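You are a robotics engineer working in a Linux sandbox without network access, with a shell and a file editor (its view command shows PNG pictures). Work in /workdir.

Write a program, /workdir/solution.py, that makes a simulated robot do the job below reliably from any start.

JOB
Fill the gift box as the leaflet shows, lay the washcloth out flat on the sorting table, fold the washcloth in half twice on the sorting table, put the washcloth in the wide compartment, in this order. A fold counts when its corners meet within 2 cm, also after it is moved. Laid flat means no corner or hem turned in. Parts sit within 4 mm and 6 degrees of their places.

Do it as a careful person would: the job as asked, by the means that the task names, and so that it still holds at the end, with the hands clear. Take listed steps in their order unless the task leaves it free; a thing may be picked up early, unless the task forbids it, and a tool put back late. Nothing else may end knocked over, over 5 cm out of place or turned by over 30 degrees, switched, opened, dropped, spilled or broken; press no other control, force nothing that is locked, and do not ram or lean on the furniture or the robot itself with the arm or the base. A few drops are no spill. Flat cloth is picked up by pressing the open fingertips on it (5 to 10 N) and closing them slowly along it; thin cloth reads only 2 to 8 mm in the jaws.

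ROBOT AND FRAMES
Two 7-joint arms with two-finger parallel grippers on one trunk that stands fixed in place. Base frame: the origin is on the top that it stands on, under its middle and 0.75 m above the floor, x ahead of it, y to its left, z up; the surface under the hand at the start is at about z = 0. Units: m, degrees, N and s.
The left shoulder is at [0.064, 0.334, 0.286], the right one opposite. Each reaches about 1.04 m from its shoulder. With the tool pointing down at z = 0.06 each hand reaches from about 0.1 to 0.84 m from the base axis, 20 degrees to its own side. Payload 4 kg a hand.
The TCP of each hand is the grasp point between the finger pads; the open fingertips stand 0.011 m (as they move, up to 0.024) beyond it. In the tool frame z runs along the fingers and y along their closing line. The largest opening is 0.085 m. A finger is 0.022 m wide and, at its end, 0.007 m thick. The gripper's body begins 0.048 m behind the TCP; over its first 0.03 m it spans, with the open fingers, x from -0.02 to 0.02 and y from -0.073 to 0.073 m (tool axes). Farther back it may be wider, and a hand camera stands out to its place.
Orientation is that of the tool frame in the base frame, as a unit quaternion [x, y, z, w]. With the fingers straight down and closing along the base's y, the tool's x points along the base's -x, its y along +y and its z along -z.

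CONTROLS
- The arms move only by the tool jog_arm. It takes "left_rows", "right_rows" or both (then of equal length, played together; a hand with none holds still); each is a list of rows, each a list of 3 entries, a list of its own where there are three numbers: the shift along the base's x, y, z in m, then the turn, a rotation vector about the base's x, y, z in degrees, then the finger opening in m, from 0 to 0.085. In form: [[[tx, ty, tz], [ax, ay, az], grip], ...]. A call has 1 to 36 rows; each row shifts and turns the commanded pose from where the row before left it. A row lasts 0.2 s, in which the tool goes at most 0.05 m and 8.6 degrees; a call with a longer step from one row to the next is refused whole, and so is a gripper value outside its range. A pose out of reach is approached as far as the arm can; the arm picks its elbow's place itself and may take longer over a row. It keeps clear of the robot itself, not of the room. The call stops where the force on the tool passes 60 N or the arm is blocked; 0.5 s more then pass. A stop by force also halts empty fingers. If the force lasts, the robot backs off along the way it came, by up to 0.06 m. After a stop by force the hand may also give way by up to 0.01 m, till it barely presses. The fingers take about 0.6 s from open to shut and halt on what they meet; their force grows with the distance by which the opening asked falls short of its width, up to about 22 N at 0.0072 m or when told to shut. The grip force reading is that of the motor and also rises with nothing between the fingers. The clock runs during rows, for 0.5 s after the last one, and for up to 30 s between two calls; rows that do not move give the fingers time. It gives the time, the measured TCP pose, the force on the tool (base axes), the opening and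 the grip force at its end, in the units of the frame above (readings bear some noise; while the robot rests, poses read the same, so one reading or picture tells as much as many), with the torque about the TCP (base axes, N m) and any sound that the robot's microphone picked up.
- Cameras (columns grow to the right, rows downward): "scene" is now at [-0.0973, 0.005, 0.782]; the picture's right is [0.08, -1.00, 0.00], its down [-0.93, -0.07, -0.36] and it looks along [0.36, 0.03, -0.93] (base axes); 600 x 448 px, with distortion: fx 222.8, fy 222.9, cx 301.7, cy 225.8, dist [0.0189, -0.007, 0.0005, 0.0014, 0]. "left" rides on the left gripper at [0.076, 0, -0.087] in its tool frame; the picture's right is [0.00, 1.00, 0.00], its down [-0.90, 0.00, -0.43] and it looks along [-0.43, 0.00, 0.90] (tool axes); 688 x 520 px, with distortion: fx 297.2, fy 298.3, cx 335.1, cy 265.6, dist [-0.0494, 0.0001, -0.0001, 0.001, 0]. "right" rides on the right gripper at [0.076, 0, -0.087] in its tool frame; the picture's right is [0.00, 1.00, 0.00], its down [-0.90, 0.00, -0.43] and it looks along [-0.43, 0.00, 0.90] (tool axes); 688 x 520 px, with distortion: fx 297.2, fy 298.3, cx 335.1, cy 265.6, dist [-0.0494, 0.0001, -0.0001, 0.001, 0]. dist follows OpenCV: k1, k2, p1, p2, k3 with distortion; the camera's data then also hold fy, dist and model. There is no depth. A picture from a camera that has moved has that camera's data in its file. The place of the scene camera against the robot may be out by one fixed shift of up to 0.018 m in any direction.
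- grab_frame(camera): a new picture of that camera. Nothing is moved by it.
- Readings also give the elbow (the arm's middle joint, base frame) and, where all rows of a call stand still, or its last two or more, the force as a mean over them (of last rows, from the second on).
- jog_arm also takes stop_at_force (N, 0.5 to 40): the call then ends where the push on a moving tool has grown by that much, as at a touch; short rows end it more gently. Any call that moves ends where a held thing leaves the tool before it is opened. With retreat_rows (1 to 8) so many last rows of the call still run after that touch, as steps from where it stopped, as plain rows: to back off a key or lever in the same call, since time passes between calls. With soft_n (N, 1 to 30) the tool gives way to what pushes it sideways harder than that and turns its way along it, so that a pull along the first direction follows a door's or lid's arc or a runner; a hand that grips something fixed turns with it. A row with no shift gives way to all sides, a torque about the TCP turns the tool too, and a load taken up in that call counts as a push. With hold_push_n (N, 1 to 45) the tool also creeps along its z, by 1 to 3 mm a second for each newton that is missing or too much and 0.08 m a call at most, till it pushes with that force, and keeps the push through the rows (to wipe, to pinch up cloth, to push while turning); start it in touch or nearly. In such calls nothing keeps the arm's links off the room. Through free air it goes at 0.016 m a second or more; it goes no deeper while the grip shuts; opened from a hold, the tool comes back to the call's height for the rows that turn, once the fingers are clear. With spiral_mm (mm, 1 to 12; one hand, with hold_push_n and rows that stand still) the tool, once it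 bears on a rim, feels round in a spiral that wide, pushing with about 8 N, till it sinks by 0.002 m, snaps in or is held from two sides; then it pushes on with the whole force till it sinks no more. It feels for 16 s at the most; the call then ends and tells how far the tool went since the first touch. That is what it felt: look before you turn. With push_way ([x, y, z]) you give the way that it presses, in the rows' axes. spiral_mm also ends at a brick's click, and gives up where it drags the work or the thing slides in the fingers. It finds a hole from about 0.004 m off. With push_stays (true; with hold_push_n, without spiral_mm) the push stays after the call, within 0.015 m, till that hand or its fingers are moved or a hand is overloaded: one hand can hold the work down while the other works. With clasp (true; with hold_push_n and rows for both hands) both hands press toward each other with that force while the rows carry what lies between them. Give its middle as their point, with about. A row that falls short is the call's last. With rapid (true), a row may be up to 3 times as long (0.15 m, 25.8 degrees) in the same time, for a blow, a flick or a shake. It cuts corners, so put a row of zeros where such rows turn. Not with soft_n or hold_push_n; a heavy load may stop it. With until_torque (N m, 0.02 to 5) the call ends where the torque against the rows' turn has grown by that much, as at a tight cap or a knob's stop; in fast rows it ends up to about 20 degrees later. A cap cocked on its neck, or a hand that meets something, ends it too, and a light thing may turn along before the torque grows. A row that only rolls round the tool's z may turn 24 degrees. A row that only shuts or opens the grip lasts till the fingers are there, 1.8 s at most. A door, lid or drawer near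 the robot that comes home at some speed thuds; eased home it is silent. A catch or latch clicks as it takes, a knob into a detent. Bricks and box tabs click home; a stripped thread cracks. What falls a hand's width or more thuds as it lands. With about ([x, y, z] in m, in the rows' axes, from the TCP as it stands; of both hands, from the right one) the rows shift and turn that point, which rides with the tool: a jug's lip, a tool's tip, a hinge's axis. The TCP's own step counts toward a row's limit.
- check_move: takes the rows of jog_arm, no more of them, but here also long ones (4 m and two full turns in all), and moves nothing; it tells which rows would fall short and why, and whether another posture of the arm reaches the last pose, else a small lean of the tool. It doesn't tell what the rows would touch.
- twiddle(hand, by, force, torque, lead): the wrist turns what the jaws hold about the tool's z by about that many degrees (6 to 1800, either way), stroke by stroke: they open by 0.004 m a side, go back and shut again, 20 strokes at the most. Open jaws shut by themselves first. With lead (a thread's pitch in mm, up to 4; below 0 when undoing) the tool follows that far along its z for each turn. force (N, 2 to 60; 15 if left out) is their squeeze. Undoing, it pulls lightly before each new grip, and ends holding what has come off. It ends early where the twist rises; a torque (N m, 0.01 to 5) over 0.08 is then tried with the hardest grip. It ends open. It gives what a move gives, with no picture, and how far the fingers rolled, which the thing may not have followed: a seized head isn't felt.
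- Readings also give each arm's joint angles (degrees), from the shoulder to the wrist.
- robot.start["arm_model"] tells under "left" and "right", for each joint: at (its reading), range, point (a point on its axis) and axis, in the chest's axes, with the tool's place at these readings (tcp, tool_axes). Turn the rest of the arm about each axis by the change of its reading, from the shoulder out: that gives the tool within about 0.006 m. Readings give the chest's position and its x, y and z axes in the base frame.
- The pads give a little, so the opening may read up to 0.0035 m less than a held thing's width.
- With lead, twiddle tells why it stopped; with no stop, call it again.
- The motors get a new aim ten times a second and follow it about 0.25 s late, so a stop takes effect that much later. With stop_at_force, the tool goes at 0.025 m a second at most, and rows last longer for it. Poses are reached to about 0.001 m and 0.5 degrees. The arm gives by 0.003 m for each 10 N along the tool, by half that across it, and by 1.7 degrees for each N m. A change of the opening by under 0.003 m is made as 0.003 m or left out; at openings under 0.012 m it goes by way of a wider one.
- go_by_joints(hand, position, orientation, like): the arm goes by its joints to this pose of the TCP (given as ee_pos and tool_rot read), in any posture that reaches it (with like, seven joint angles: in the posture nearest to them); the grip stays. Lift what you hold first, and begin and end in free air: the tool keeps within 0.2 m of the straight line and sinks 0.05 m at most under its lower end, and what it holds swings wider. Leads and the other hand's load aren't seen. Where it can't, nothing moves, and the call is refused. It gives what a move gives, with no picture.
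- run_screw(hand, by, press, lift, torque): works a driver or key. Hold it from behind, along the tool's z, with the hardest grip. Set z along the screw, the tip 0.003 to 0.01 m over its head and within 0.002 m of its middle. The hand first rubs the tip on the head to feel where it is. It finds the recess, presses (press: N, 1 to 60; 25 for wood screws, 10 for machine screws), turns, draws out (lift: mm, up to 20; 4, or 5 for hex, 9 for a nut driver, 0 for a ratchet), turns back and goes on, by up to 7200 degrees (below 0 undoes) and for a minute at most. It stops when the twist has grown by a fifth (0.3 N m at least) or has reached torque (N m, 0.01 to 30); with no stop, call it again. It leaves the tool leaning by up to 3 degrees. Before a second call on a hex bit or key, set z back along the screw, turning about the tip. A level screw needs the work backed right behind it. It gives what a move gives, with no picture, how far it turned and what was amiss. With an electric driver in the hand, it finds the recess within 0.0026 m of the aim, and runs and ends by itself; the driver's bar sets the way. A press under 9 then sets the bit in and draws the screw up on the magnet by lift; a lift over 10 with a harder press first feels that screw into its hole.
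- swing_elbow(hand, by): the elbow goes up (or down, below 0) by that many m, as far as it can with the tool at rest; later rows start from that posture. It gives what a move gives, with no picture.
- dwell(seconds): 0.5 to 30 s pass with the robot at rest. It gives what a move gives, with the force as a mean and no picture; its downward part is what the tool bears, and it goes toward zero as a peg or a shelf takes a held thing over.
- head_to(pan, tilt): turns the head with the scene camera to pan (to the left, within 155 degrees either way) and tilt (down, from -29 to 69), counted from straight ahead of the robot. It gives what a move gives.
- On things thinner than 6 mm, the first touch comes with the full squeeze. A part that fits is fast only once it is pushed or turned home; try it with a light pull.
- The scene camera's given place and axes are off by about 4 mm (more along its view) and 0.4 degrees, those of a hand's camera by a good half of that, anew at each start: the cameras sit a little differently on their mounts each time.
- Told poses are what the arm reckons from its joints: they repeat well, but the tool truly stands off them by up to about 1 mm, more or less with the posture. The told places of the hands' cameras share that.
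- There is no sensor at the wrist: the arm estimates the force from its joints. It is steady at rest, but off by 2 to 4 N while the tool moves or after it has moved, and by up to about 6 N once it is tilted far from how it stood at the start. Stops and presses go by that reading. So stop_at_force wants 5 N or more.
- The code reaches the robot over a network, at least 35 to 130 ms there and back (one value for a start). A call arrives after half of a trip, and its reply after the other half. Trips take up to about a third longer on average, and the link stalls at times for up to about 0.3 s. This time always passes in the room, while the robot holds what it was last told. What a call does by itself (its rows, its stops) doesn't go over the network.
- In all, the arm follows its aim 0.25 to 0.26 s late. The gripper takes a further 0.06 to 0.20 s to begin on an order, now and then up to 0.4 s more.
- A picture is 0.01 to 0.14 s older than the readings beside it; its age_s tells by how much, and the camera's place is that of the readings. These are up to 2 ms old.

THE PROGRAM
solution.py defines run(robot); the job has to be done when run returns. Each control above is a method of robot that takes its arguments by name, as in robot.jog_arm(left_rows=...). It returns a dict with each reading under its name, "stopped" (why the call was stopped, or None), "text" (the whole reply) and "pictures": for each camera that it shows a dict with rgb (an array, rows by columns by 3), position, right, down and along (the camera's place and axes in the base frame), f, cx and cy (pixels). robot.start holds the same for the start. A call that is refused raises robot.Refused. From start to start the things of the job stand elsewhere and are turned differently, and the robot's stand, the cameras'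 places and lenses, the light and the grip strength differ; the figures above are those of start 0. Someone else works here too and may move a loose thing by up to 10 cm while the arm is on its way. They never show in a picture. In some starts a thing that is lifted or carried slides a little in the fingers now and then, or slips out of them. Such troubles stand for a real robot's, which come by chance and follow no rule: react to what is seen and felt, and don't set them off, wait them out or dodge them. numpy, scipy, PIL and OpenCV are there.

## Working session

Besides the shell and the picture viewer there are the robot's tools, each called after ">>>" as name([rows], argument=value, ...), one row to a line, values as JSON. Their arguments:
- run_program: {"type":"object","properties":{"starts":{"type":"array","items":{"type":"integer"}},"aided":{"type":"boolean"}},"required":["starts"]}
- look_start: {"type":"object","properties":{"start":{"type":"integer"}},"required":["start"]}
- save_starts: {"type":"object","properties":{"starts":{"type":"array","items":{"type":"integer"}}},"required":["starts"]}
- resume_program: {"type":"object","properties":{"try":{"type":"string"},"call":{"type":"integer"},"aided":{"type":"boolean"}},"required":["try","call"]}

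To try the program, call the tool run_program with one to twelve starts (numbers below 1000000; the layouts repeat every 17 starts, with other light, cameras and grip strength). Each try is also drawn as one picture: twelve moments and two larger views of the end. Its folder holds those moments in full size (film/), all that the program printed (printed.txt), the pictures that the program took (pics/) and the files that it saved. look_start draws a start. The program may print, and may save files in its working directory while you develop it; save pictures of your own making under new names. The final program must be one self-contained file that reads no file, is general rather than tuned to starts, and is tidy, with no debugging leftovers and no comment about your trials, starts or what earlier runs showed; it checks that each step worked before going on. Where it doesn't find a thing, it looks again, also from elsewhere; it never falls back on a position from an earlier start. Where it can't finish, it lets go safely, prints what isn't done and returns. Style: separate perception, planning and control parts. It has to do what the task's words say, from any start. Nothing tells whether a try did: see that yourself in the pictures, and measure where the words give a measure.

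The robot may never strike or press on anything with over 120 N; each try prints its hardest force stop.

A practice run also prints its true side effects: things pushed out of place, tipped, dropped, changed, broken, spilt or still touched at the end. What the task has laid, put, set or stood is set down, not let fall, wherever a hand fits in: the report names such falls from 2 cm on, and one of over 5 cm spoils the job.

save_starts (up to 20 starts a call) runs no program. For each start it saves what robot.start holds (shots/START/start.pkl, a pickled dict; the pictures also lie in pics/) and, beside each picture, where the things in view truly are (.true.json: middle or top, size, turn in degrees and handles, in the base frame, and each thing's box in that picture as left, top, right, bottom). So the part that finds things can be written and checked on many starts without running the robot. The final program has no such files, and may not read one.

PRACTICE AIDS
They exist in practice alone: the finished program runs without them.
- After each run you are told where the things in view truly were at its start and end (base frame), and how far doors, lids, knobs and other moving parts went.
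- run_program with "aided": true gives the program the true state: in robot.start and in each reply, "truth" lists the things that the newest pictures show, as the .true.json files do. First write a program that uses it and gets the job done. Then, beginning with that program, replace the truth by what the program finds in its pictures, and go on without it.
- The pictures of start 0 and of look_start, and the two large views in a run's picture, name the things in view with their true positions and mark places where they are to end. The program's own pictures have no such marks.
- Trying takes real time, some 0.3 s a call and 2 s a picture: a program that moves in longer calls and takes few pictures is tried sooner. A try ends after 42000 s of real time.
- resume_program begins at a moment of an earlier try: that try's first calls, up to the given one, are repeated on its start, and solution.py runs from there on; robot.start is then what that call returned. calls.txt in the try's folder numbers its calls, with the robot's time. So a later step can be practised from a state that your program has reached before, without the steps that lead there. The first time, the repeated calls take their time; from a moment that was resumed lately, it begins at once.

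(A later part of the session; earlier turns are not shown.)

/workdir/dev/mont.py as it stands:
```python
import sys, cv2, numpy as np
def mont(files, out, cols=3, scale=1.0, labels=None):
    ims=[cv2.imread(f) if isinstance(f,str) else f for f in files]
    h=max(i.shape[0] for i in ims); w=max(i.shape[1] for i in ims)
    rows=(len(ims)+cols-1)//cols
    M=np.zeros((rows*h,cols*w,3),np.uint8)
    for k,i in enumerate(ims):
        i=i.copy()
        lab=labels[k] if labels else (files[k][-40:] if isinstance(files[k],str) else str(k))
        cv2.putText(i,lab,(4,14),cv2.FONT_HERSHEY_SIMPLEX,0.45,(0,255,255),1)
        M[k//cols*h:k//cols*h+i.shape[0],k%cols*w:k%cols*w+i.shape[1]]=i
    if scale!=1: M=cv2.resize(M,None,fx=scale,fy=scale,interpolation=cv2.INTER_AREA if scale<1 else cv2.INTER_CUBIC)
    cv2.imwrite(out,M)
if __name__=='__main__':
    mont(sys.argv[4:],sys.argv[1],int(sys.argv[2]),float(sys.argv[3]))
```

```bash
cd /workdir && cat src/h_cloth_seen.py src/j_room.py src/k_cloth_plan.py
```

```text
# ======================================================================================
# Perception: the washcloth
# ======================================================================================

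PINK = 0.26


@dataclass
class Corner:
    """A convex corner of the cloth's outline."""
    point: np.ndarray
    inward: float
    angle: float
    blunt: float
    index: int

    @property
    def flaw(self):
        """0 for a crisp right angle, 1 and more for what is unlike the corner of a hem."""
        return max(abs(self.angle - 88) / 20, self.blunt / 0.006)


class Outline:
    """The cloth's rim on the table: evenly spaced points, anticlockwise."""

    SPACING = 0.002

    def __init__(self, points, seen):
        lengths = np.r_[0, np.cumsum(np.linalg.norm(np.diff(points, axis=0), axis=1))]
        along = np.arange(0, lengths[-1], self.SPACING)
        self.points = np.column_stack([np.interp(along, lengths, points[:, k]) for k in range(3)])
        self.seen = np.interp(along, lengths, seen.astype(float)) > 0.99
        moments = cv2.moments(self.points[:, :2].astype(np.float32) * 1000)
        self.area = moments["m00"] / 1e6
        self.centre = np.array([moments["m10"], moments["m01"], 0]) / moments["m00"] / 1000

    @property
    def whole(self):
        return self.seen.mean() > 0.97

    def stretch(self, index, start, end):
        """Indices of the points from `start` to `end` metres along the rim from `index`."""
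        steps = np.arange(round(start / self.SPACING), round(end / self.SPACING) + 1)
        return (index + steps) % len(self.points)

    def line(self, index, start, end):
        """Middle and direction of the rim over a stretch."""
        points = self.points[self.stretch(index, start, end)]
        way = np.linalg.svd(points - points.mean(0))[2][0]
        return points.mean(0), way * np.sign(way @ (points[-1] - points[0]))

    @cached_property
    def corners(self):
        reach = round(0.016 / self.SPACING)
        back = self.points - np.roll(self.points, reach, 0)
        ahead = np.roll(self.points, -reach, 0) - self.points
        turn = np.degrees(np.arctan2(np.cross(back, ahead)[:, 2], (back * ahead).sum(1)))
        peaks = (turn > 35) & (turn == ndimage.maximum_filter1d(turn, 2 * reach + 1, mode="wrap"))
        found = []
        for index in np.flatnonzero(peaks):
            if not self.seen[self.stretch(index, -0.012, 0.012)].all():
                continue
            (a, into), (b, out) = self.line(index, -0.03, -0.005), self.line(index, 0.005, 0.03)
            angle = 180 - wrap(bearing(out) - bearing(into)) % 360
            if not 15 < angle < 150:
                continue
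            apex = a + into * np.cross(b - a, out)[2] / np.cross(into, out)[2]
            inward = out - into
            near = self.points[self.stretch(index, -0.012, 0.012)]
            blunt = max(0.0, ((near - apex) @ unit(bearing(inward))).min())
            point = apex + unit(bearing(inward)) * max(0.0, blunt - 0.0015)
            found.append(Corner(point, bearing(inward), angle, blunt, int(index)))
        return found

    def corner_near(self, point, within):
        near = [corner for corner in self.corners if span(corner.point, point) < within]
        return min(near, key=lambda corner: span(corner.point, point), default=None)

    def rectangle(self):
        """Frame and sides of the tightest rectangle around the rim."""
        centre, sides, yaw = cv2.minAreaRect(self.points[:, :2].astype(np.float32) * 1000)
        return Frame(at_height(centre, 0) / 1000, yaw), np.array(sides) / 1000


def find_cloth(view, room, z=0.004, on_hand=True):
    """Outline of the largest pink patch on the table outside the box, or None."""
    bright = cv2.blur(view.rgb.max(2), (3, 3)) > 0.22 * np.median(view.rgb)
    free = view.past_fingers if on_hand else np.ones_like(bright)
    pink = (view.magenta > PINK) & (view.log_rgb[..., 0] > view.log_rgb[..., 2] - 0.05)
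    mask = cv2.morphologyEx((pink & bright & free).astype(np.uint8), cv2.MORPH_OPEN, np.ones((2, 2)))
    mask = np.roll(mask, (-1, -1), (0, 1)) | mask & pink
    open_view = cv2.erode((free & bright).astype(np.uint8), np.ones((7, 7)), borderValue=0)
    best = None
    for contour in cv2.findContours(mask, cv2.RETR_EXTERNAL, cv2.CHAIN_APPROX_NONE)[0]:
        pixels = contour[::-1 if cv2.contourArea(contour, True) > 0 else 1, 0]
        if cv2.contourArea(contour) < 150 or (view.rays(pixels)[:, 2] > -0.2).any():
            continue
        smooth = ndimage.gaussian_filter1d(pixels.astype(float), 1.0, axis=0, mode="wrap")
        outline = Outline(view.on_level(smooth, z), open_view[pixels[:, 1], pixels[:, 0]] > 0)
        if (outline.area > 0.0012 and not room.over_box(outline.centre)
                and (best is None or outline.area > best.area)):
            best = outline
    return best


def flat_corners(outline):
    """The four corners, anticlockwise, if the outline is that of the whole cloth lying flat."""
    corners = sorted((corner for corner in outline.corners if corner.flaw < 1.3),
                     key=lambda corner: -span(corner.point, outline.centre))[:4]
    corners.sort(key=lambda corner: corner.index)
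    if len(corners) < 4 or outline.area < 0.93 * CLOTH_SIDE ** 2:
        return None
    sides = [span(a.point, b.point) for a, b in zip(corners, corners[1:] + corners[:1])]
    return corners if min(sides) > CLOTH_SIDE - 0.018 else None


def cloth_frame(outline, near_yaw):
    """Frame and sides of the rectangle around the cloth, with its u near `near_yaw`."""
    frame, sides = outline.rectangle()
    yaw = near_yaw + wrap(frame.yaw - near_yaw, 90)
    return Frame(frame.origin, yaw), sides if abs(wrap(yaw - frame.yaw, 180)) < 45 else sides[::-1]


def open_side(outline, near_yaw):
    """Frame along the side of a folded cloth that faces the robot, from the middle of that side."""
    frame, sides = cloth_frame(outline, near_yaw)
    ends = [outline.corner_near(frame.to_base([*(sides * [side, -1] / 2), 0]), 0.035)
            for side in (-1, 1)]
    if None in ends:
        raise Failed("the folded cloth has no square corners")
    return Frame(at_height((ends[0].point + ends[1].point) / 2, 0),
                 bearing(ends[1].point - ends[0].point))


def free_hems(outline):
    """Pairs of crisp corners, in anticlockwise order, with a whole straight hem between them."""
    crisp = [corner for corner in outline.corners if corner.flaw < 1]
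    pairs = []
    for a, b in zip(crisp, crisp[1:] + crisp[:1]):
        length = span(a.point, b.point)
        along_rim = (b.index - a.index) % len(outline.points) * outline.SPACING
        if abs(length - CLOTH_SIDE) < 0.025 and along_rim < 1.12 * length:
            pairs.append((a, b))
    return pairs


# ======================================================================================
# Planning: room and reach
# ======================================================================================

def hand_hull(opening):
    """Points on the outside of the gripper, its camera and the wrist, in the tool frame."""
    tip, half = finger_length(opening), opening / 2
    edge = np.array([[0.011, half + 0.007, tip], [0.011, half + 0.012, tip - 0.036],
                     [0.02, half + 0.029, tip - 0.041], [0.02, 0.063 + half / 4, -0.055],
                     [0.02, 0.063 + half / 4, -0.065], [0.03, 0.045, -0.085]])
    finger = np.concatenate([np.linspace(a, b, 5) for a, b in zip(edge, edge[1:])])
    fingers = [finger * [x, y, 1] for x in (-1, 0, 1) for y in (-1, 1)]
    blocks = [list(itertools.product(*sides)) for sides in (
        ((0.064, 0.098), (-0.016, 0.016), (-0.113, -0.08)),
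        ((-0.056, -0.028), (-0.02, 0.02), (-0.117, -0.08)),
        ((0.078,), (-0.046, 0, 0.046), (-0.166, -0.14)))]
    wrist = [unit(angle) * POST_RADIUS + UP * z for angle in range(0, 360, 45)
             for z in np.arange(-0.31, -0.09, 0.035)]
    return np.concatenate(fingers + blocks + [wrist])


def block_distance(points, low, high):
    beyond = np.maximum(np.subtract(low, points), np.subtract(points, high))
    return np.linalg.norm(np.maximum(beyond, 0), axis=-1) + np.minimum(beyond.max(-1), 0)


def post_distance(points, foot, radius, height):
    aside = np.linalg.norm(points[..., :2] - np.asarray(foot)[:2], axis=-1) - radius
    return np.maximum(aside, points[..., 2] - height)


class Room:
    """What the hands and the cloth have to keep clear of."""

    def __init__(self):
        self.leaflet = None
        self.box = None

    def over_box(self, point):
        return self.box is not None and (abs(self.box.to_local(point)[:2]) < BOX_HALF).all()

    @staticmethod
    def to_robot(points, reserve):
        mast = np.minimum(post_distance(points, (0, 0), POST_RADIUS, 0.06),
                          block_distance(points, (-0.1, -0.028, 0.05), (0.066, 0.028, 0.1)))
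        pole = block_distance(points, (-0.12, -0.025, 0.1), (0.015, 0.025, 0.6))
        return np.minimum.reduce([mast, pole] + [
            post_distance(points, SHOULDER[hand], POST_RADIUS, 0.33) - reserve for hand in HANDS])

    def to_leaflet(self, points):
        u, v, z = np.moveaxis(self.leaflet.to_local(points), -1, 0)
        front = (z * LEAFLET_RIDGE - v * LEAFLET_HEIGHT) / math.hypot(LEAFLET_RIDGE, LEAFLET_HEIGHT)
        faces = np.maximum.reduce([front, v - LEAFLET_DEPTH, z - LEAFLET_HEIGHT])
        side = abs(u) - LEAFLET_HALF_WIDTH
        return np.where((side > 0) & (faces > 0), np.hypot(side, faces), np.maximum(side, faces))

    def to_box(self, points):
        local = self.box.to_local(points)
        return np.minimum(
            block_distance(local, (*-BOX_HALF, -1), (*BOX_HALF, BOX_RIM)),
            block_distance(local, (*(-BOX_HALF - 0.012), -1), (*(BOX_HALF + 0.012), 0.02)))

    def distance(self, points, reserve=0.0):
        points = np.asarray(points)
        return np.minimum.reduce([self.to_robot(points, reserve), self.to_leaflet(points),
                                  self.to_box(points)])

    def clearance(self, *poses):
        """Least room around the hand; the robot keeps a reserve of its own from its posts."""
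        hulls = [pose.p + hand_hull(pose.grip) @ pose.rot.T for pose in poses]
        return self.distance(np.concatenate(hulls), reserve=0.013).min()


def in_reach(hand, pose):
    """Whether the arm, elbow up, can take the pose with the yaw as it is counted."""
    way = pose.rot[:, 2]
    arm = pose.p - WRIST_TO_TCP * way - SHOULDER[hand]
    length = np.linalg.norm(arm)
    if not 0.252 < length < UPPER_ARM + FOREARM - 0.008:
        return False
    along = arm / length
    across = UP - along * along[2]
    part = (length ** 2 + UPPER_ARM ** 2 - FOREARM ** 2) / (2 * length)
    elbow = along * part + across / np.linalg.norm(across) * math.sqrt(UPPER_ARM ** 2 - part ** 2)
    bend = math.degrees(math.acos(np.clip((arm - elbow) @ way / FOREARM, -1, 1)))
    return bend < 114 and 10 < pose.yaw - wrist_bearing(hand, pose) < 350


def leans(most, step=5):
    """Level lean vectors up to `most` degrees, the smallest first."""
    return [np.zeros(3)] + [unit(way) * size for size in range(step, most + 1, step)
                            for way in range(0, 360, 30)]


def plan_pose(room, hand, tip, yaw, lean=(0, 0, 0), grips=(0.0,), margin=0.008, most=40):
    """The pose nearest to the wanted lean that has its fingertips at `tip`, or None."""
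    for extra in leans(most):
        poses = [Pose.from_tip(tip, yaw, extra + lean, grip) for grip in grips]
        if in_reach(hand, poses[0]) and room.clearance(*poses) > margin:
            return poses[0]
    return None


def plan_view(room, hand, target, height, yaws):
    """An open hand whose camera is `height` above `target`, with it in the free part of the picture."""
    for extra in leans(30):
        for yaw in yaws:
            pose = Pose(np.zeros(3), yaw, extra, WIDE_OPEN)
            camera = pose.rot @ [CAMERA_OFFSET, 0, -CAMERA_HEIGHT]
            sight = pose.rot @ [-0.14, 0, 1]
            pose = wound(hand, pose.shifted(target - camera - sight * height))
            if in_reach(hand, pose) and room.clearance(pose) > 0.025:
                return pose
    raise Failed("no place to look from")


def plan_route(room, start, goal, lowest=0.09):
    """Poses that lead from `start` to `goal` over whatever stands between."""
    def clear(a, b):
        return room.clearance(*(a.blend(b, share) for share in np.linspace(0, 1, 13)))

    need = min(0.025, room.clearance(start) - 0.003, room.clearance(goal) - 0.003)
    for height in np.arange(lowest, 0.4, 0.04):
        up = start.raised(max(0.0, height - start.p[2]))
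        over = goal.raised(max(0.0, height - goal.p[2]))
        if clear(up, over) > need:
            break
    return [pose for pose, end in ((up, start), (over, goal)) if pose.p[2] > end.p[2]] + [goal]


# ======================================================================================
# Planning: the washcloth
# ======================================================================================

# The cloth is worked on between the camera mast and the post of the right arm.
LANE = at_height(SHOULDER["right"] * 0.45, 0)
PARKED = {"left": Pose(np.array([0.42, 0.12, 0.38]), 150.0, np.zeros(3), WIDE_OPEN),
          "right": Pose(np.array([0.25, -0.7, 0.28]), 135.0, np.zeros(3), WIDE_OPEN)}
HEM_IN_HAND = CLOTH_SIDE - 0.021


@dataclass
class Pinch:
    """One finger pins the cloth inside its rim and the other sweeps the rim against it."""
    point: np.ndarray
    inward: float
    yaw: float
    lean: np.ndarray
    depth: float = 0.028
    opening: float = 0.038
    force: float = 8.0

    def pose(self, opening, z=0.0):
        pose = Pose.from_tip(at_height(self.point + unit(self.inward) * self.depth, z),
                             self.yaw, self.lean, opening)
        across = pose.rot[:, 1] * np.sign(pose.rot[:, 1] @ unit(self.inward))
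        return pose.shifted(-across * opening / 2)


def plan_pinch(room, hand, point, inward, suits=None, lean=0.0, swings=(0, 15, -15), **size):
    """The best pinch of the rim at `point` that is clear and that `suits` what follows."""
    options = sorted(itertools.product(swings, (0, -4, 3), (0, 5, -5, 10, -10, 15, -15)),
                     key=lambda o: abs(o[0]) / 3 + abs(o[1]) + abs(o[2]))
    for swing, more, aside in options:
        way = inward + swing
        for side in (90, -90):
            pinch = Pinch(point, way, way + side,
                          unit(way) * (lean + more) + unit(way + 90) * aside, **size)
            pinch.yaw = wound(hand, pinch.pose(0.0)).yaw
            poses = [pinch.pose(pinch.opening, 0.003), pinch.pose(0.0, 0.003)]
            if (all(in_reach(hand, pose) for pose in poses + [poses[0].raised(0.07)])
                    and room.clearance(*poses) > 0.002 and (suits is None or suits(pinch))):
                return pinch
    return None


def plan_lane(room):
    """The longest free strip of table through the lane: its far end and its bearing."""
    best = None
    for way in range(-24, 13, 3):
        along = np.arange(0.1, 0.31, 0.005)
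        free = room.distance(LANE + along[:, None] * unit(way) + UP * 0.01) > 0.055
        length = along[np.argmin(np.r_[free[:-1], False])]
        if best is None or length - 0.0005 * abs(way + 6) > best[0]:
            best = length - 0.0005 * abs(way + 6), LANE + unit(way) * length, way
    return best[1:]


def plan_way(room, hand, marks, lean=(0, 0, 0)):
    """Poses through `marks`, pairs of a place for the fingertips and a yaw, leant as needed."""
    poses = []
    for tip, yaw in marks:
        pose = plan_pose(room, hand, tip, yaw, poses[-1].lean * 0.7 if poses else lean, margin=0.01)
        if pose is None:
            raise Failed("no room to carry the cloth")
        poses.append(pose)
    return poses


def plan_trail(room, lane):
    """The left hand hangs the cloth over the far end of the lane and trails it to the near end."""
    far, way = lane
    marks = [(0.0, 0.385), (0.01, 0.35), (0.12, 0.25), (0.18, 0.195), (0.24, 0.14), (0.33, 0.035)]
    return plan_way(room, "left", [(far - unit(way) * along + UP * z, way + 90 - 60 * along)
                                   for along, z in marks])


def plan_drape(room, spread, right_yaw):
    """Hung by two opposite corners, the cloth is draped so that a third lands in the open."""
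    shared = [(0.03, 0.25), (0.06, 0.235), (0.055, 0.205), (-0.02, 0.135)]
    left = [spread.at(-0.12, v, z) for v, z in shared + [(-0.11, 0.04)]]
    right = [spread.at(0.15, v, z) for v, z in shared] + [spread.at(0.115, -0.04, 0.045)]
    return {"left": plan_way(room, "left", [(tip, spread.yaw + 90) for tip in left]),
            "right": plan_way(room, "right", [(tip, right_yaw) for tip in right])}


def plan_nudge(room):
    """Poses that ease the leaflet back where it leaves too little table for the cloth, or None."""
    u, v, _ = room.leaflet.to_local(SHOULDER["right"])
    by = min(0.038, v + POST_RADIUS + CLOTH_SIDE + 0.052)
    if by < 0.008:
        return None
    z = 0.03
    touch = z * LEAFLET_RIDGE / LEAFLET_HEIGHT - 0.011
    return [wound("left", Pose.from_tip(room.leaflet.at(u, touch + push, z), room.leaflet.yaw + 90))
            for push in (-0.015, by)]


def plan_spread(room):
    """Where the flat cloth has most room. The frame's v points from the robot to the leaflet."""
    side = np.linspace(-1, 1, 11)
    rim = np.concatenate([np.column_stack(pair) for one in (np.ones(11), -np.ones(11))
                          for pair in ((side, one), (one, side))]) * CLOTH_SIDE / 2
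    rim = np.column_stack([rim, np.full(len(rim), 0.003)])
    u, v = np.meshgrid(np.arange(-0.08, 0.081, 0.008), np.arange(-0.03, 0.031, 0.002))
    shifts = np.column_stack([u.ravel(), v.ravel(), np.zeros(u.size)])
    best = None
    for turn in range(-12, 13, 3):
        post = Frame(at_height(SHOULDER["right"], 0), room.leaflet.yaw + turn)
        centres = post.to_base(shifts + [-0.05, POST_RADIUS + CLOTH_SIDE / 2 + 0.02, 0])
        points = centres[:, None] + rim @ post.axes
        far_corners = room.to_leaflet(points[:, [0, 10]]).min(1) - 0.008
        mast = np.linalg.norm(points[..., :2], axis=-1).min(1) - POST_RADIUS
        hand = room.to_robot(centres + [0.11, -CLOTH_SIDE / 2, 0.2] @ post.axes, 0.03)
        tight = np.minimum.reduce([room.distance(points).min(1), far_corners, hand])
        score = (np.minimum(tight, 0.02) + 0.15 * np.minimum(mast, 0.05)
                 + 0.1 * np.minimum(room.to_box(points).min(1), 0.04) - 0.0001 * abs(turn))
        if best is None or score.max() > best[0]:
            best = score.max(), Frame(centres[score.argmax()], post.yaw)
    return best[1]


SIDE = {"left": -1, "right": 1}


def square_yaw(hand, pinch, hem, spread):
    """Yaw at which the hem that leaves a pinch toward `hem` runs untwisted to the other hand."""
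    wanted = spread.yaw + 90 + 90 * SIDE[hand]
    pad_end = pinch.inward + math.copysign(90, wrap(hem - pinch.inward))
    return pinch.yaw + wrap(wanted - hem) + wrap(hem - pad_end)


def plan_hem_pinch(room, hand, corner, far_end, spread, either_way=True):
    """A pinch of `corner` that lets the hem toward `far_end` be laid; with its square yaw."""
    hem = bearing(far_end - corner.point)
    wanted = (0, 180) if hand == "left" and either_way else (180,)

    def suits(pinch):
        return any(abs(square_yaw(hand, pinch, hem, spread) - spread.yaw - turn) < 1
                   for turn in wanted)

    pinch = plan_pinch(room, hand, corner.point, corner.inward, suits)
    return pinch and (pinch, square_yaw(hand, pinch, hem, spread))


def plan_set_down(room, hand, tip, square, turn, lean):
    """Pose that sets a held corner down, turned from the `square` yaw by as much of `turn` as fits."""
    for most in (15, 40):
        for share in (1.0, 0.6, 1.4, 1.8, 0.2):
            pose = plan_pose(room, hand, tip, square + turn * share, lean, (0.0, 0.018), 0.003, most)
            if pose is not None:
                return pose
    raise Failed("no room to set the cloth down")


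def plan_stretch(spread, squares, width):
    """Poses in which the hands hold one hem `width` long, with the cloth hanging free."""
    return {hand: Pose.from_tip(spread.at(SIDE[hand] * width / 2 + 0.015, 0.05, 0.29),
                                squares[hand] - 20 * SIDE[hand], unit(spread.yaw - 90) * 5)
            for hand in HANDS}


def plan_lay(room, spread, squares, width):
    """Paths on which both hands hang the cloth by one hem and lay it down on `spread`."""
    hanging = CLOTH_SIDE - 0.02
    marks = [(0.09, 0.04), (0.0, 0.03), (0.0, 0.012), (0.045, -0.03), (0.09, -0.073),
             (0.135, -0.118), (0.18, -0.163), (0.215, -0.2)]
    paths = {}
    for hand, side in SIDE.items():
        def tip(along, z):
            return spread.at(side * width / 2, along - CLOTH_SIDE / 2, z)
        end = plan_set_down(room, hand, tip(hanging + 0.003, 0.008), squares[hand], -45 * side,
                            np.zeros(3))
        yaws = np.interp([along for along, _ in marks], (0.1, hanging),
                         (squares[hand] - 20 * side, end.yaw))
        paths[hand] = plan_way(room, hand, [(tip(along, hanging + above), yaw)
                                            for (along, above), yaw in zip(marks, yaws)]) + [end]
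    return paths


FOLD_ARC = [(0.115, 0.125), (0.055, 0.072), (0.012, 0.03), (0.0, 0.0)]


def plan_fold_over(room, hand, target, back, yaws):
    """Poses that carry a held edge down to `target`, coming from the bearing `back`."""
    marks = [(target + unit(back) * along + UP * above, np.interp(along, (0.02, 0.16), yaws[::-1]))
             for along, above in FOLD_ARC]
    return plan_way(room, hand, marks)


FOLDED_WIDTH = CLOTH_SIDE / 2 + 0.005


def end_pinch(strip, aside=0.045, lean=10.0):
    """The pinch for the second fold; `strip` has its origin in the middle of the open side."""
    inward = strip.yaw + 180
    return Pinch(strip.at(CLOTH_SIDE / 2, aside), inward, strip.yaw + 90, unit(inward) * lean)


def plan_strip(room, spread):
    """Where the cloth should lie after its first fold, so that the hand gets at its far end."""
    best, half = None, CLOTH_SIDE / 2
    rim = [(u, v, 0.01) for u in np.linspace(-half, half, 7) for v in (0, 0.04, 0.09, FOLDED_WIDTH)]
    for u, v in itertools.product(np.arange(-0.06, 0.021, 0.005), np.arange(-0.04, 0.011, 0.005)):
        strip = Frame(spread.at(u, v), spread.yaw)
        pinch = end_pinch(strip)
        set_down = Pose.from_tip(strip.at(0.014 - half, 0.02, 0.016), strip.yaw + 135, grip=0.025)
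        rooms = [room.distance(strip.to_base(rim)).min() - 0.008,
                 room.clearance(pinch.pose(pinch.opening, 0.003)), room.clearance(set_down) + 0.01]
        score = min(*rooms, 0.02) + 0.2 * np.minimum(rooms, 0.03).sum() - 0.02 * abs(u)
        if best is None or score > best[0]:
            best = score, strip, rooms
    print("  strip", ab(best[1].origin), np.round(best[2], 3)) #DBG
    return best[1]


def plan_stow(room, pad, pinch):
    """Poses that lift the pad by one edge, hang it into the wide compartment and lay it down."""
    box, half, hanging = room.box, FOLDED_WIDTH / 2, FOLDED_WIDTH - pinch.depth + 0.012
    aside = pad.to_local(pinch.point)[1]
    start, end = pinch.pose(0.0).tip, pinch.depth - half - 0.004
    yaw = pinch.yaw + box.yaw - pad.yaw
    marks = [(start + unit(pad.yaw) * along + UP * z, pinch.yaw)
             for along, z in ((0.005, 0.045), (0.03, 0.11), (0.08, hanging + BOX_RIM + 0.025))]
    marks += [(box.at(u, WIDE_MIDDLE + aside, z), yaw) for u, z in (
        (0.05, hanging + BOX_RIM + 0.025), (0.05, hanging + BOX_FLOOR + 0.01),
        (end + 0.06, 0.105), (end + 0.018, 0.07), (end, 0.035))]
    poses = []
    for tip, yaw in marks:
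        lean = pinch.lean if tip[2] < 0.08 else unit(box.yaw) * 10
        pose = plan_pose(room, "left", tip, yaw, lean, margin=-1)
        if pose is None:
            raise Failed("the compartment is out of reach")
        poses.append(pose)
    return poses
```

```bash
cd /workdir && cat src/p_cloth_job.py src/y_debug.py dev/build.py dev/data.py dev/run_flat.py
```

```text
# ======================================================================================
# The job: the washcloth
# ======================================================================================

class Worker:
    """What the steps of the job share: the arms, the room and the ways between places."""

    def __init__(self, arms, room):
        self.arms, self.room = arms, room

    def travel(self, hand, goal, step=0.045):
        self.arms.go(hand, *plan_route(self.room, self.arms.pose(hand), goal), step=step)

    def park(self, hand):
        if span(self.arms.pose(hand).p, PARKED[hand].p) > 0.02:
            self.travel(hand, PARKED[hand])

    def look_from(self, hand, pose):
        self.travel(hand, pose)
        return self.arms.look(hand)


class ClothWork(Worker):

    HELD = 0.0013

    def holds(self, hand):
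        return self.arms.grip[hand] == 0 and self.arms.opening(hand) > self.HELD

    def check_held(self, *hands):
        if not all(self.holds(hand) for hand in hands):
            raise Failed("the cloth slipped out of the fingers")

    def survey(self, hand, target, height=0.38, yaws=(45, 225, 135, 90, 180, 270)):
        """The cloth's whole outline, looked for at `target` first and then elsewhere."""
        for attempt in range(4):
            pose = plan_view(self.room, hand, at_height(target, 0), height, yaws)
            outline = find_cloth(self.look_from(hand, pose), self.room)
            log_outline(self.arms, hand, outline) #DBG
            if outline is not None and (outline.whole or attempt > 1):
                return outline
            if outline is None:
                outline = find_cloth(self.arms.look("scene"), self.room, on_hand=False)
            if outline is not None:
                target = outline.centre
            height, yaws = height + 0.03, yaws[1:] + yaws[:1]
        raise Failed("the washcloth is not in sight")

    def pinch(self, hand, pinch, corner=True):
        """Take the rim; a last look from close above corrects the aim at a corner."""
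        arms = self.arms
        above = pinch.pose(pinch.opening, 0.075)
        outline = find_cloth(self.look_from(hand, above), self.room)
        log_outline(self.arms, hand, outline) #DBG
        if outline is None or min(span(p, pinch.point) for p in outline.points) > 0.02:
            raise Failed("the cloth is no longer where it was seen")
        seen = outline.corner_near(pinch.point, 0.015) if corner else None
        if seen is not None:
            pinch = replace(pinch, point=seen.point)
        arms.go(hand, pinch.pose(pinch.opening, 0.022))
        if not arms.probe({hand: pinch.pose(pinch.opening, -0.008)}):
            raise Failed("the fingers did not meet the table")
        z = arms.pose(hand).tip[2] #DBG
        openings = [*np.linspace(pinch.opening, 0.38 * pinch.opening, 4), 0.0, 0.0]
        arms.press(hand, [pinch.pose(opening) for opening in openings], pinch.force)
        print("  pinched", hand, "z %.4f" % z, "op", arms.opening(hand), "gf", arms.reading[hand + "_grip_force"], "lean", np.round(pinch.lean), true_gap(arms.pose(hand).tip)) #DBG
        self.check_held(hand)
        return pinch

    def let_go(self, *hands, opening=0.025):
        """Open the hands where they are and lift them off."""
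        poses = {hand: self.arms.pose(hand).opened(opening) for hand in hands}
        self.arms.move({hand: [pose, pose, pose.raised(max(0.0, 0.1 - pose.p[2]))]
                        for hand, pose in poses.items()})

    def give_up_hold(self):
        """Lower what the hands still hold onto the table, as far as they can, and let go."""
        paths = {}
        for hand in filter(self.holds, HANDS):
            pose = self.arms.pose(hand)
            tip = self.spread.at(SIDE[hand] * 0.085, 0.03, 0.04)
            low = plan_pose(self.room, hand, tip, pose.yaw, grips=(0.025,))
            if low is not None and pose.p[2] > 0.08:
                low = low.opened(0.0)
                paths[hand] = [low.raised(pose.p[2] - low.p[2]), low]
        with suppress(Stopped):
            if paths:
                self.arms.move(paths, step=0.03)
        for hand in HANDS:
            with suppress(Stopped):
                self.let_go(hand)

    def first_pinch(self, outline, tried):
        """A pinch for the left hand at the most corner-like place of a crumpled cloth."""
        def promise(corner):
            return (min(corner.flaw, 2.5) - 15 * span(corner.point, outline.centre)
                    + 3 * sum(span(corner.point, point) < 0.02 for point in tried))

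        places = [(corner.point, corner.inward) for corner in sorted(outline.corners, key=promise)]
        for index in range(0, len(outline.points), 15):
            middle, way = outline.line(index, -0.015, 0.015)
            places.append((middle, bearing(way) + 90))
        for point, inward in places:
            pinch = plan_pinch(self.room, "left", point, inward, lambda pinch: 0 < pinch.yaw < 200)
            if pinch and self.arms.can_follow({"left": [pinch.pose(pinch.opening, 0.1),
                                                        pinch.pose(pinch.opening)]}):
                tried.append(point)
                return pinch
        raise Failed("the cloth lies where no hand gets at it")

    def outline_at(self, hand, target, height, yaws):
        pose = plan_view(self.room, hand, at_height(target, 0), height, yaws)
        outline = find_cloth(self.look_from(hand, pose), self.room)
        log_outline(self.arms, hand, outline) #DBG
        if outline is None or not outline.corners:
            raise Failed("no corner of the cloth is in sight")
        return outline

    def trail(self, pinch):
        """Hang the cloth from the left hand and draw it out; returns the corner at its far end."""
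        arms, way = self.arms, self.lane[1]
        self.park("right")
        self.pinch("left", pinch)
        poses = plan_trail(self.room, self.lane)
        start = arms.pose("left")
        lift = start.blend(poses[0], 0.4)
        arms.go("left", start.raised(0.04), lift.raised(0.3 - lift.p[2]), poses[0], step=0.035)
        arms.wait(0.6)
        arms.go("left", *poses[1:], step=0.03)
        self.check_held("left")
        held = arms.pose("left").tip
        outline = self.outline_at("right", held + unit(way) * 0.28, 0.25, [way + 90, way + 270])
        end = max(outline.corners, key=lambda corner: span(corner.point, held) - 0.01 * corner.flaw)
        print(" trail length %.3f" % span(end.point, held), "held", true_gap(held), "end", true_gap(end.point), "flaw %.1f" % end.flaw) #DBG
        return end

    def take_diagonal(self, pinch):
        """End with two opposite corners in the hands: what hangs lowest is always a corner."""
        for attempt in range(4):
            end = self.trail(pinch)
            length = span(end.point, self.arms.pose("left").tip)
            pinch = plan_pinch(self.room, "right", end.point, end.inward,
                               lambda pinch: pinch.yaw < 200)
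            if pinch and end.flaw < 2 and length > (0.28 if attempt else 0.315):
                return self.pinch("right", pinch)
            self.let_go("left")
            pinch = plan_pinch(self.room, "left", end.point, end.inward,
                               lambda pinch: 0 < pinch.yaw < 200)
            if pinch is None:
                break
        raise Failed("no two opposite corners came free")

    def draw_out_hem(self, pinch):
        """Get both ends of a hem into the hands; returns the yaws that may leave it untwisted."""
        arms, spread = self.arms, self.spread
        pinch = self.take_diagonal(pinch)
        right_yaw = pinch.yaw + wrap(spread.yaw + 180 - pinch.inward)
        paths = plan_drape(self.room, spread, max(right_yaw, 65))
        self.lift({hand: paths[hand][:2] for hand in HANDS})
        arms.move({hand: paths[hand][2:] for hand in HANDS}, step=0.025)
        self.let_go("right")
        self.check_held("left")
        held = arms.pose("left").tip
        outline = self.outline_at("right", spread.at(0.015, 0.05), 0.22, [spread.yaw + 180])
        for corner in sorted(outline.corners, key=lambda corner: 0.015 * corner.flaw
                             - spread.to_local(corner.point)[1]):
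            length = span(corner.point, held)
            print("   apex", ab(corner.point), "len %.3f ang %.0f flaw %.1f" % (length, corner.angle, corner.flaw), true_gap(corner.point)) #DBG
            if corner.flaw < 2 and 0.16 < length < CLOTH_SIDE and spread.to_local(corner.point)[1] > 0:
                plan = plan_hem_pinch(self.room, "right", corner, held, spread)
                if plan:
                    self.pinch("right", plan[0])
                    return {"left": [spread.yaw + 180, spread.yaw], "right": [plan[1]]}
        raise Failed("no side corner landed in the open")

    def take_free_hem(self, outline):
        """Take both ends of a hem that lies open on the leaflet's side, if there is one."""
        for right, left in free_hems(outline):
            if abs(wrap(bearing(right.point - left.point) - self.spread.yaw)) > 50:
                continue
            plans = {"left": plan_hem_pinch(self.room, "left", left, right.point, self.spread),
                     "right": plan_hem_pinch(self.room, "right", right, left.point, self.spread)}
            if all(plans.values()):
                for hand, (pinch, _) in plans.items():
                    self.pinch(hand, pinch)
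                return {hand: [square] for hand, (_, square) in plans.items()}
        return None

    def lift(self, paths):
        """Raise the cloth in both hands onto `paths` without pulling it taut on the way."""
        ways = {}
        for hand, path in paths.items():
            part_way = self.arms.pose(hand).blend(path[0], 0.3)
            ways[hand] = [part_way.raised(0.15 - part_way.p[2])] + path
        self.arms.move(ways, step=0.03)
        self.check_held(*HANDS)

    def feel_hem(self, choices):
        """The yaws at which the hem is longest, as a twist shortens it, and its length."""
        arms, slack, felt = self.arms, HEM_IN_HAND - 0.04, []
        for yaws in itertools.product(choices["left"], choices["right"]):
            squares = dict(zip(HANDS, yaws))
            paths = {hand: [pose] for hand, pose in plan_stretch(self.spread, squares, slack).items()}
            if felt:
                arms.move(paths)
            else:
                self.lift(paths)
            arms.probe(plan_stretch(self.spread, squares, HEM_IN_HAND + 0.04), force=6.0)
            self.check_held(*HANDS)
            felt.append((arms.tips_apart(), squares))
            print(" felt %.4f" % felt[-1][0], squares, bool(arms.reading["stopped"])) #DBG
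            arms.move({hand: [pose] for hand, pose in plan_stretch(self.spread, squares, slack).items()})
        length, squares = max(felt, key=lambda pair: pair[0])
        if abs(length - HEM_IN_HAND) > 0.03:
            raise Failed("the hands do not hold the ends of one hem")
        arms.move({hand: [pose] for hand, pose in plan_stretch(self.spread, squares, slack).items()})
        return squares, length

    def lay_flat(self, choices):
        squares, length = self.feel_hem(choices)
        paths = plan_lay(self.room, self.spread, squares, min(length - 0.008, HEM_IN_HAND))
        self.arms.move({hand: paths[hand][:2] for hand in HANDS}, step=0.025)
        self.arms.wait(0.6)
        self.arms.move({hand: paths[hand][2:] for hand in HANDS}, step=0.022)
        self.check_held(*HANDS)
        self.let_go(*HANDS)

    def make_room(self):
        poses = plan_nudge(self.room)
        if poses:
            self.travel("left", poses[0])
            self.arms.go("left", poses[1], poses[1].blend(poses[0], 0.4).raised(0.03), step=0.012)
            self.survey("left", LANE); true_leaflet(self.room) #DBG
        self.lane, self.spread = plan_lane(self.room), plan_spread(self.room)
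        self.strip = plan_strip(self.room, self.spread)
        print("lane", ab(self.lane[0]), self.lane[1], "spread", ab(self.spread.origin), self.spread.yaw + 45) #DBG

    def flatten(self):
        tried = []
        for _ in range(10):
            try:
                self.park("right")
                outline = self.survey("left", self.spread.origin)
                corners = flat_corners(outline)
                print("survey t", self.arms.reading["t"], "area %.2f" % (outline.area / CLOTH_SIDE ** 2), "flat", corners is not None, true_cloth()) #DBG
                if corners:
                    return outline
                self.lay_flat(self.take_free_hem(outline)
                              or self.draw_out_hem(self.first_pinch(outline, tried)))
            except Failed as trouble:
                print("Flattening starts over:", trouble)
                self.give_up_hold()
        raise Failed("the washcloth did not come to lie flat")

    def lower_corner(self, hand, expected):
        """The corner on the table near `expected`, seen by a hand that holds the cloth up."""
        for camera in (hand, OTHER[hand]):
            outline = find_cloth(self.arms.look(camera), self.room)
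            log_outline(self.arms, camera, outline) #DBG
            near = [corner for corner in outline.corners if corner.flaw < 2
                    and span(corner.point, expected) < 0.06] if outline else []
            if near:
                corner = min(near, key=lambda corner: span(corner.point, expected))
                print("   lower", hand, ab(corner.point), "expected", ab(expected), "flaw %.1f" % corner.flaw, true_gap(corner.point)) #DBG
                return corner
        raise Failed("the corner to fold onto is not in sight")

    def fold_first(self, outline, inset=(0.014, 0.021), z=0.016, ahead=-0.010):
        """Both hands take the far hem, draw the cloth away from the robot and fold it toward it."""
        arms, room, strip, half = self.arms, self.room, self.strip, CLOTH_SIDE / 2
        cloth, _ = cloth_frame(outline, self.spread.yaw)
        far = {hand: outline.corner_near(cloth.at(side * half, half), 0.04)
               for hand, side in SIDE.items()}
        plans = {hand: plan_hem_pinch(room, hand, far[hand], far[OTHER[hand]].point, cloth, False)
                 for hand in HANDS}
        if not all(plans.values()):
            raise Failed("the far corners are out of reach")
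        for hand, (pinch, _) in plans.items():
            self.pinch(hand, pinch)
        width, hem = HEM_IN_HAND - 0.008, strip.to_local(cloth.at(0, half))[1]
        squares = {hand: square + strip.yaw - cloth.yaw for hand, (_, square) in plans.items()}
        arms.move({hand: plan_way(room, hand, [
            (cloth.at(side * (width - 0.008) / 2, half - 0.017, 0.03), plans[hand][1] - 35 * side),
            (strip.at(side * (width - 0.004) / 2, hem - 0.012, 0.055), squares[hand] - 25 * side),
            (strip.at(side * width / 2, 0.172, 0.14), squares[hand] + 15 * side)])
            for hand, side in SIDE.items()}, step=0.02)
        self.check_held(*HANDS)
        lower = {hand: self.lower_corner(hand, strip.at(side * half, 0)).point
                 for hand, side in SIDE.items()}
        hem = Frame(at_height((lower["left"] + lower["right"]) / 2, 0),
                    bearing(lower["right"] - lower["left"]))
        arms.move({hand: plan_fold_over(room, hand, hem.at(side * (half - inset[0]) + ahead, inset[1], z),
                                        hem.yaw + 90, (hem.yaw + 180 + 15 * side,
                                                       hem.yaw + 180 + 45 * side))
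                   for hand, side in SIDE.items()}, step=0.02)
        self.check_held(*HANDS)
        print("  tips", [ab(arms.pose(h).tip) for h in HANDS]) #DBG
        self.let_go(*HANDS)

    def fold_second(self, outline, lean=10.0, inset=0.041, z=0.026, aside=0.045):
        """The left hand takes the end near the box, draws the cloth on and folds it back."""
        arms, room, half = self.arms, self.room, CLOTH_SIDE / 2
        strip = open_side(outline, self.strip.yaw)
        pinch = self.pinch("left", end_pinch(strip, aside, lean), corner=False)
        arms.go("left", *plan_way(room, "left", [
            (strip.at(half - 0.025, aside, 0.05), pinch.yaw),
            (strip.at(half + 0.015, aside, 0.135), pinch.yaw)], pinch.lean), step=0.02)
        self.check_held("left")
        lower = self.lower_corner("left", strip.at(-0.04, 0))
        edge = Frame(at_height(lower.point, 0), lower.inward - 45)
        print("  edge yaw", edge.yaw, strip.yaw) #DBG
        arms.go("left", *plan_fold_over(room, "left", edge.at(inset, aside, z), edge.yaw,
                                        (pinch.yaw, edge.yaw + 90)), step=0.02)
        self.check_held("left")
        print("  tip", ab(arms.pose("left").tip)) #DBG
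        self.let_go("left", opening=0.03)


import pickle, os
DBG = dict(n=0, truth={}, verbose=False)
S2 = math.sqrt(.5)
import builtins
def print(*a):
    if os.path.exists('/workdir/src') and os.getcwd() == '/workdir': return builtins.print(*a)
    with open('log.txt', 'a') as f: builtins.print('[%d]' % DBG['n'], *a, file=f)
def ab(p): return np.round([S2 * (p[0] - p[1]), S2 * (p[0] + p[1]), p[2]], 3).tolist()
def P(a, b, z=0.0): return np.array([S2 * (a + b), S2 * (b - a), z])
def note_truth(reading):
    seen = {}
    for t in reading.get('truth') or []: seen.setdefault(t['name'], []).append(t)
    DBG['truth'].update(seen)
def log_picture(arms, camera, reply):
    DBG['n'] += 1; note_truth(reply); DBG['pic'] = reply['pictures'][camera]
    p = dict(reply['pictures'][camera]); rgb = p.pop('rgb')
    cv2.imwrite('v%03d.png' % DBG['n'], rgb[:, :, ::-1])
    pickle.dump(dict(p, truth=reply.get('truth'), camera=camera, mount=arms.mount[camera], cast=arms.cast[camera], t=arms.reading['t']), open('v%03d.pkl' % DBG['n'], 'wb'))
def log_jog(arms, steps, trouble):
    if DBG['verbose'] or (trouble and 'force on' not in trouble and 'grown' not in trouble):
        for h in steps:
            q = arms.pose(h)
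            print('   jog', h, 't', arms.reading['t'], ab(q.p), 'goal', ab(steps[h][-1].p), 'yaw %.0f/%.0f' % (q.yaw, steps[h][-1].yaw), 'F', arms.force(h), 'op', arms.opening(h), (trouble or '')[:110])
        if trouble and 'short' in trouble: print('    ', [l[:250] for l in arms.reading['text'].split('\n') if 'reach' in l])
def true_corners():
    t = DBG['truth'].get('washcloth')
    return np.array(t[0]['own_corners']) if t else None
def true_gap(p):
    C = true_corners()
    if C is None: return ''
    d = np.linalg.norm((C - p)[:, :2], axis=1); return 'c%d:%.0fmm' % (d.argmin(), d.min() * 1000)
def true_cloth():
    t = DBG['truth'].get('washcloth')
    return ('open %.2f top %.3f' % (t[0]['lies_open'], t[0]['top_z']), [ab(c) for c in t[0]['own_corners']]) if t else ''
def fold_report():
    t = DBG['truth']['washcloth'][0]; C = np.array([ab(c) for c in t['own_corners']])
    D = np.linalg.norm(C[:, None] - C[None], axis=2); H = np.linalg.norm((C[:, None] - C[None])[..., :2], axis=2); near = D < 0.1
    return 'gap3d %.3f xy %.3f top %.3f' % (D[near].max(), H[near].max(), t['top_z']), C.tolist()
def log_outline(arms, hand, outline):
    v = View(DBG['pic']); im = cv2.convertScaleAbs(v.rgb[:, :, ::-1].copy(), alpha=1.3)
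    if outline is not None:
        for c in outline.corners:
            q = tuple(v.project(c.point).astype(int).tolist()); cv2.circle(im, q, 6, (0, 255, 255), 1); cv2.putText(im, '%.0f' % c.angle, (q[0] + 6, q[1]), 0, 0.45, (0, 255, 255), 1)
    if true_corners() is not None:
        for c in true_corners(): cv2.circle(im, tuple(v.project(c).astype(int).tolist()), 2, (0, 255, 0), -1)
    cv2.imwrite('o%03d.jpg' % DBG['n'], im)
def true_leaflet(room):
    L = DBG['truth']['gift leaflet'][0]; room.leaflet = Frame(at_height(L['centre'], 0) - unit(L['yaw'] + 90) * 0.0965, L['yaw'])
def true_room(robot):
    room = Room(); note_truth(robot.start); T = DBG['truth']
    if 'gift box' not in T: T['gift box'] = [dict(centre=[0.327, -0.419, 0], yaw=-45)]
    L = T['gift leaflet'][0]; room.leaflet = Frame(at_height(L['centre'], 0) - unit(L['yaw'] + 90) * 0.0965, L['yaw'])
    B = T['gift box'][0]; room.box = Frame(at_height(B['centre'], 0), B['yaw'])
    return room


"""build.py [final | runfile]: join src/*.py into solution.py"""
import sys,glob,re
mode=sys.argv[1] if len(sys.argv)>1 else 'dev'
out=''
for f in sorted(glob.glob('/workdir/src/*.py')):
    n=f.split('/')[-1]
    if n.startswith('y_') and mode=='final': continue
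    if n.startswith('z_') and mode not in('final','dev'): continue
    out+=open(f).read()
if mode=='final': out=''.join(l for l in out.splitlines(True) if '#DBG' not in l)
elif mode=='-': out+=sys.stdin.read()
elif mode!='dev': out+=open(mode).read()
open(sys.argv[2] if len(sys.argv)>2 else '/workdir/solution.py','w').write(out.rstrip('\n')+'\n')
compile(out,'solution.py','exec')
import sys,subprocess,pickle,glob,os
sys.path.insert(0,'/workdir/dev'); os.chdir('/workdir')
subprocess.run('echo "" | python3 dev/build.py - tmp/lib.py',shell=True)
exec(open('/workdir/tmp/lib.py').read())
def load(run,n):
    p=pickle.load(open(f'/workdir/runs/{run}/v{n:03d}.pkl','rb')); p['rgb']=cv2.imread(f'/workdir/runs/{run}/v{n:03d}.png')[:,:,::-1].copy()
    v=View(p); T={}
    for t in p['truth'] or []: T.setdefault(t['name'],[]).append(t)
    v.T=T; v.meta=p; return v
RUNS=['039_start%d'%s for s in (0,3,27,48,67,77)]
def show(v,pts=(),gain=1.6,col=(0,255,0)):
    im=cv2.convertScaleAbs(v.rgb[:,:,::-1].copy(),alpha=gain)
    for q in v.project(np.reshape(pts,(-1,3))): cv2.circle(im,tuple((q*16).astype(int).tolist()),12,col,-1,cv2.LINE_AA,4)
    return im
from mont import mont
def calibrated(r):
    V={n:load(r,n) for n in range(1,12)}
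    g=fit_box([V[n] for n in (1,2,3,4)],spot_box(V[1],(0.38,-0.5)).frame,True)
    l=fit_edges([(V[11],V[11].white,RIM)],g.frame,(.007,.003,.0015),.03,(1e-5,)*4,True)
    V={n:load(r,n) for n in range(1,12)}
    V={n:v.remounted(g.mount if n<9 else l.mount) for n,v in V.items()}
    cr,cl=white_of(V[2],g.frame),white_of(V[11],g.frame)
    for n,v in V.items(): v.cast=cr if n<9 else cl
    return V,g.frame
np.set_printoptions(precision=1,suppress=True,linewidth=200)


def run(robot):
    arms = Arms(robot); room = true_room(robot); w = ClothWork(arms, room)
    try:
        arms.go('left', arms.pose('left').raised(0.36 - arms.pose('left').p[2]))
        w.make_room()
        w.flatten()
    except Failed as e:
        print('FAILED', e)
```

View /workdir/start0/pics/000_scene.png

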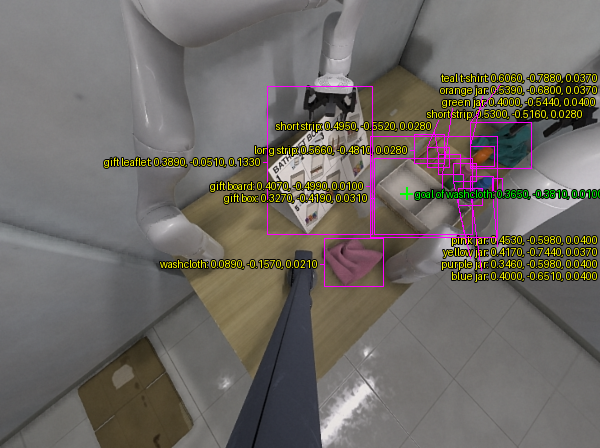

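```bash
cd /workdir && cat tmp/e9.py tmp/t5.py tmp/t6.py; python3 dev/mont.py tmp/m.jpg 3 0.9 runs/039_start0/v001.png runs/039_start0/v002.png runs/039_start0/v005.png runs/039_start0/v006.png runs/039_start0/v008.png runs/039_start0/v010.png
```

```text
def aim(room, hand, camera_at, yaw, lean=(0, 0, 0)):
    for extra in leans(40):
        q = Pose(np.zeros(3), yaw, extra + lean, WIDE_OPEN)
        q = wound(hand, q.shifted(camera_at - q.rot @ [CAMERA_OFFSET, 0, -CAMERA_HEIGHT]))
        if in_reach(hand, q) and room.clearance(q) > 0.02: return q
    raise Failed('aim')
def run(robot):
    arms = Arms(robot); room = true_room(robot); w = Worker(arms, room); B = room.box
    arms.go('left', arms.pose('left').raised(0.36 - arms.pose('left').p[2]))
    def shot(name, hand, q):
        try:
            w.look_from(hand, q); print(name, ab(q.p), q.yaw, np.round(q.lean), arms.reading['t'])
        except Failed as e: print(name, 'FAILED', e)
    shot('R1', 'right', plan_view(room, 'right', np.array([0.38, -0.5, 0]), 0.45, [45]))
    shot('R2', 'right', plan_view(room, 'right', B.at(0.02, -0.05, 0.056), 0.2, [45]))
    shot('R3', 'right', plan_view(room, 'right', B.at(0.02, -0.05, 0.056), 0.17, [135]))
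    shot('R4', 'right', plan_view(room, 'right', B.at(0.02, -0.05, 0.056), 0.2, [225]))
    shot('R5', 'right', plan_view(room, 'right', B.at(0.22, -0.06, 0.05), 0.24, [225]))
    shot('R6', 'right', plan_view(room, 'right', B.at(0.22, 0.06, 0.05), 0.2, [135]))
    shot('R7', 'right', aim(room, 'right', B.at(0.213, 0.074, 0.2), 135))
    shot('R8', 'right', aim(room, 'right', B.at(0.3, -0.1, 0.25), 135))
    w.park('right')
    shot('L1', 'left', plan_view(room, 'left', np.array([0.3, -0.13, 0]), 0.5, [225]))
    shot('L2', 'left', plan_view(room, 'left', room.leaflet.at(0.1, 0.0, 0.04), 0.27, [225]))
    shot('L3', 'left', plan_view(room, 'left', B.at(0, 0.03, 0.056), 0.24, [135, 225]))
exec(open('/workdir/dev/data.py').read())
import time
for r in RUNS:
    V,B=calibrated(r); T=V[5].T; out=[]
    for c in COLOURS:
        t=T[c+' jar'][0]; s=spot_jars(V[1],c) or spot_jars(V[5],c); s=sorted(s,key=lambda j:span(j.top,B.at(.2,-.07)))
        t0=time.time(); j=fit_jar([V[5],V[8]],c,s[0]) if s else None
        out.append('%s%d '%(c[0],len(s))+('None' if j is None else '%s t%.0f/%d m%.1f'%((j.top-j.axis*.0335-t['centre'])@B.axes.T*1e3,j.tilt,t['tilt'],DBG['jar_miss'])))
    print(r[9:],*out)
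    L=spot_leaflet(V[9],(0.32,-0.12)).frame
    print('    plan',[(n,''.join(c[:2] for row in read_plan(V[n],L) or [] for c in row)) for n in (1,2,9,10,11)],'%.2f'%(time.time()-t0))
    o=[]
    for n,ln,ce,re in ((1,LONG_STRIP,B.at(.2,.05),.15),(1,SHORT_STRIP,B.at(.2,.05),.15),(5,SHORT_STRIP,B.at(.21,.02),.02),(8,LONG_STRIP,B.at(.21,.12),.02),(8,SHORT_STRIP,B.at(.21,.02),.02),(2,SHORT_STRIP,B.at(.21,.02),.02)):
        t0=time.time(); f=spot_strip(V[n],ln,ce,re,range(-135,45,3)); g=DBG['strip_fit']
        o.append('%d%s %s %.1f n%d'%(n,'' if f else 'X',B.to_local(g.frame.origin)[:2]*1e3,g.frame.yaw-B.yaw,g.pieces))
    print('    ',*o,sep=' | ') if 0 else print('    ',' | '.join(o))
exec(open('/workdir/dev/data.py').read())
S=[];ims=[]
for r in RUNS:
    V,B=calibrated(r); T=V[5].T
    for c in COLOURS:
        t=T[c+' jar'][0]
        if t['tilt']: continue
        j=Jar(np.array(t['centre'])+[0,0,.033],UP)
        for n in (5,6,8,4):
            q=V[n].project(j.top)
            if not(30<q[0]<650 and 30<q[1]<300): continue
            s=jar_silhouette(V[n],c,j)
            if s is not None: S.append((V[n],j,s,c))
            if r in(RUNS[0],RUNS[3]) and n in (5,8) :
                v=V[n]; im=show(v,gain=1.5); 
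                for p in patches(colour_mask(v.hsv,c),50): im[p[:,1],p[:,0]]=(255,255,0)
                x,y=(v.project(j.top-[0,0,.02])-55).clip(0).astype(int); ims.append(cv2.resize(im[y:y+110,x:x+110],(220,220),interpolation=cv2.INTER_NEAREST))
def res(x):
    global JAR_RINGS
    JAR_RINGS=x.reshape(3,2)/1e3; out=[]; who=[]
    for v,j,(reach,sure),c in S:
        m=v.project(j.rings())@COMPASS.T; out.append(((m.max(0)-reach)/(297/math.dist(v.position,j.top))*1e3)[sure]); who.append((m.argmax(0)//36)[sure])
    res.who=np.concatenate(who); return np.concatenate(out)
x=least_squares(res,JAR_RINGS.ravel()*1e3,loss='cauchy',f_scale=.5).x; e=res(x); print(x)
for k in range(3): print(k,(res.who==k).sum(),np.percentile(e[res.who==k],[5,25,50,75,95]))
mont(ims[:21],'tmp/m.jpg',7)
```

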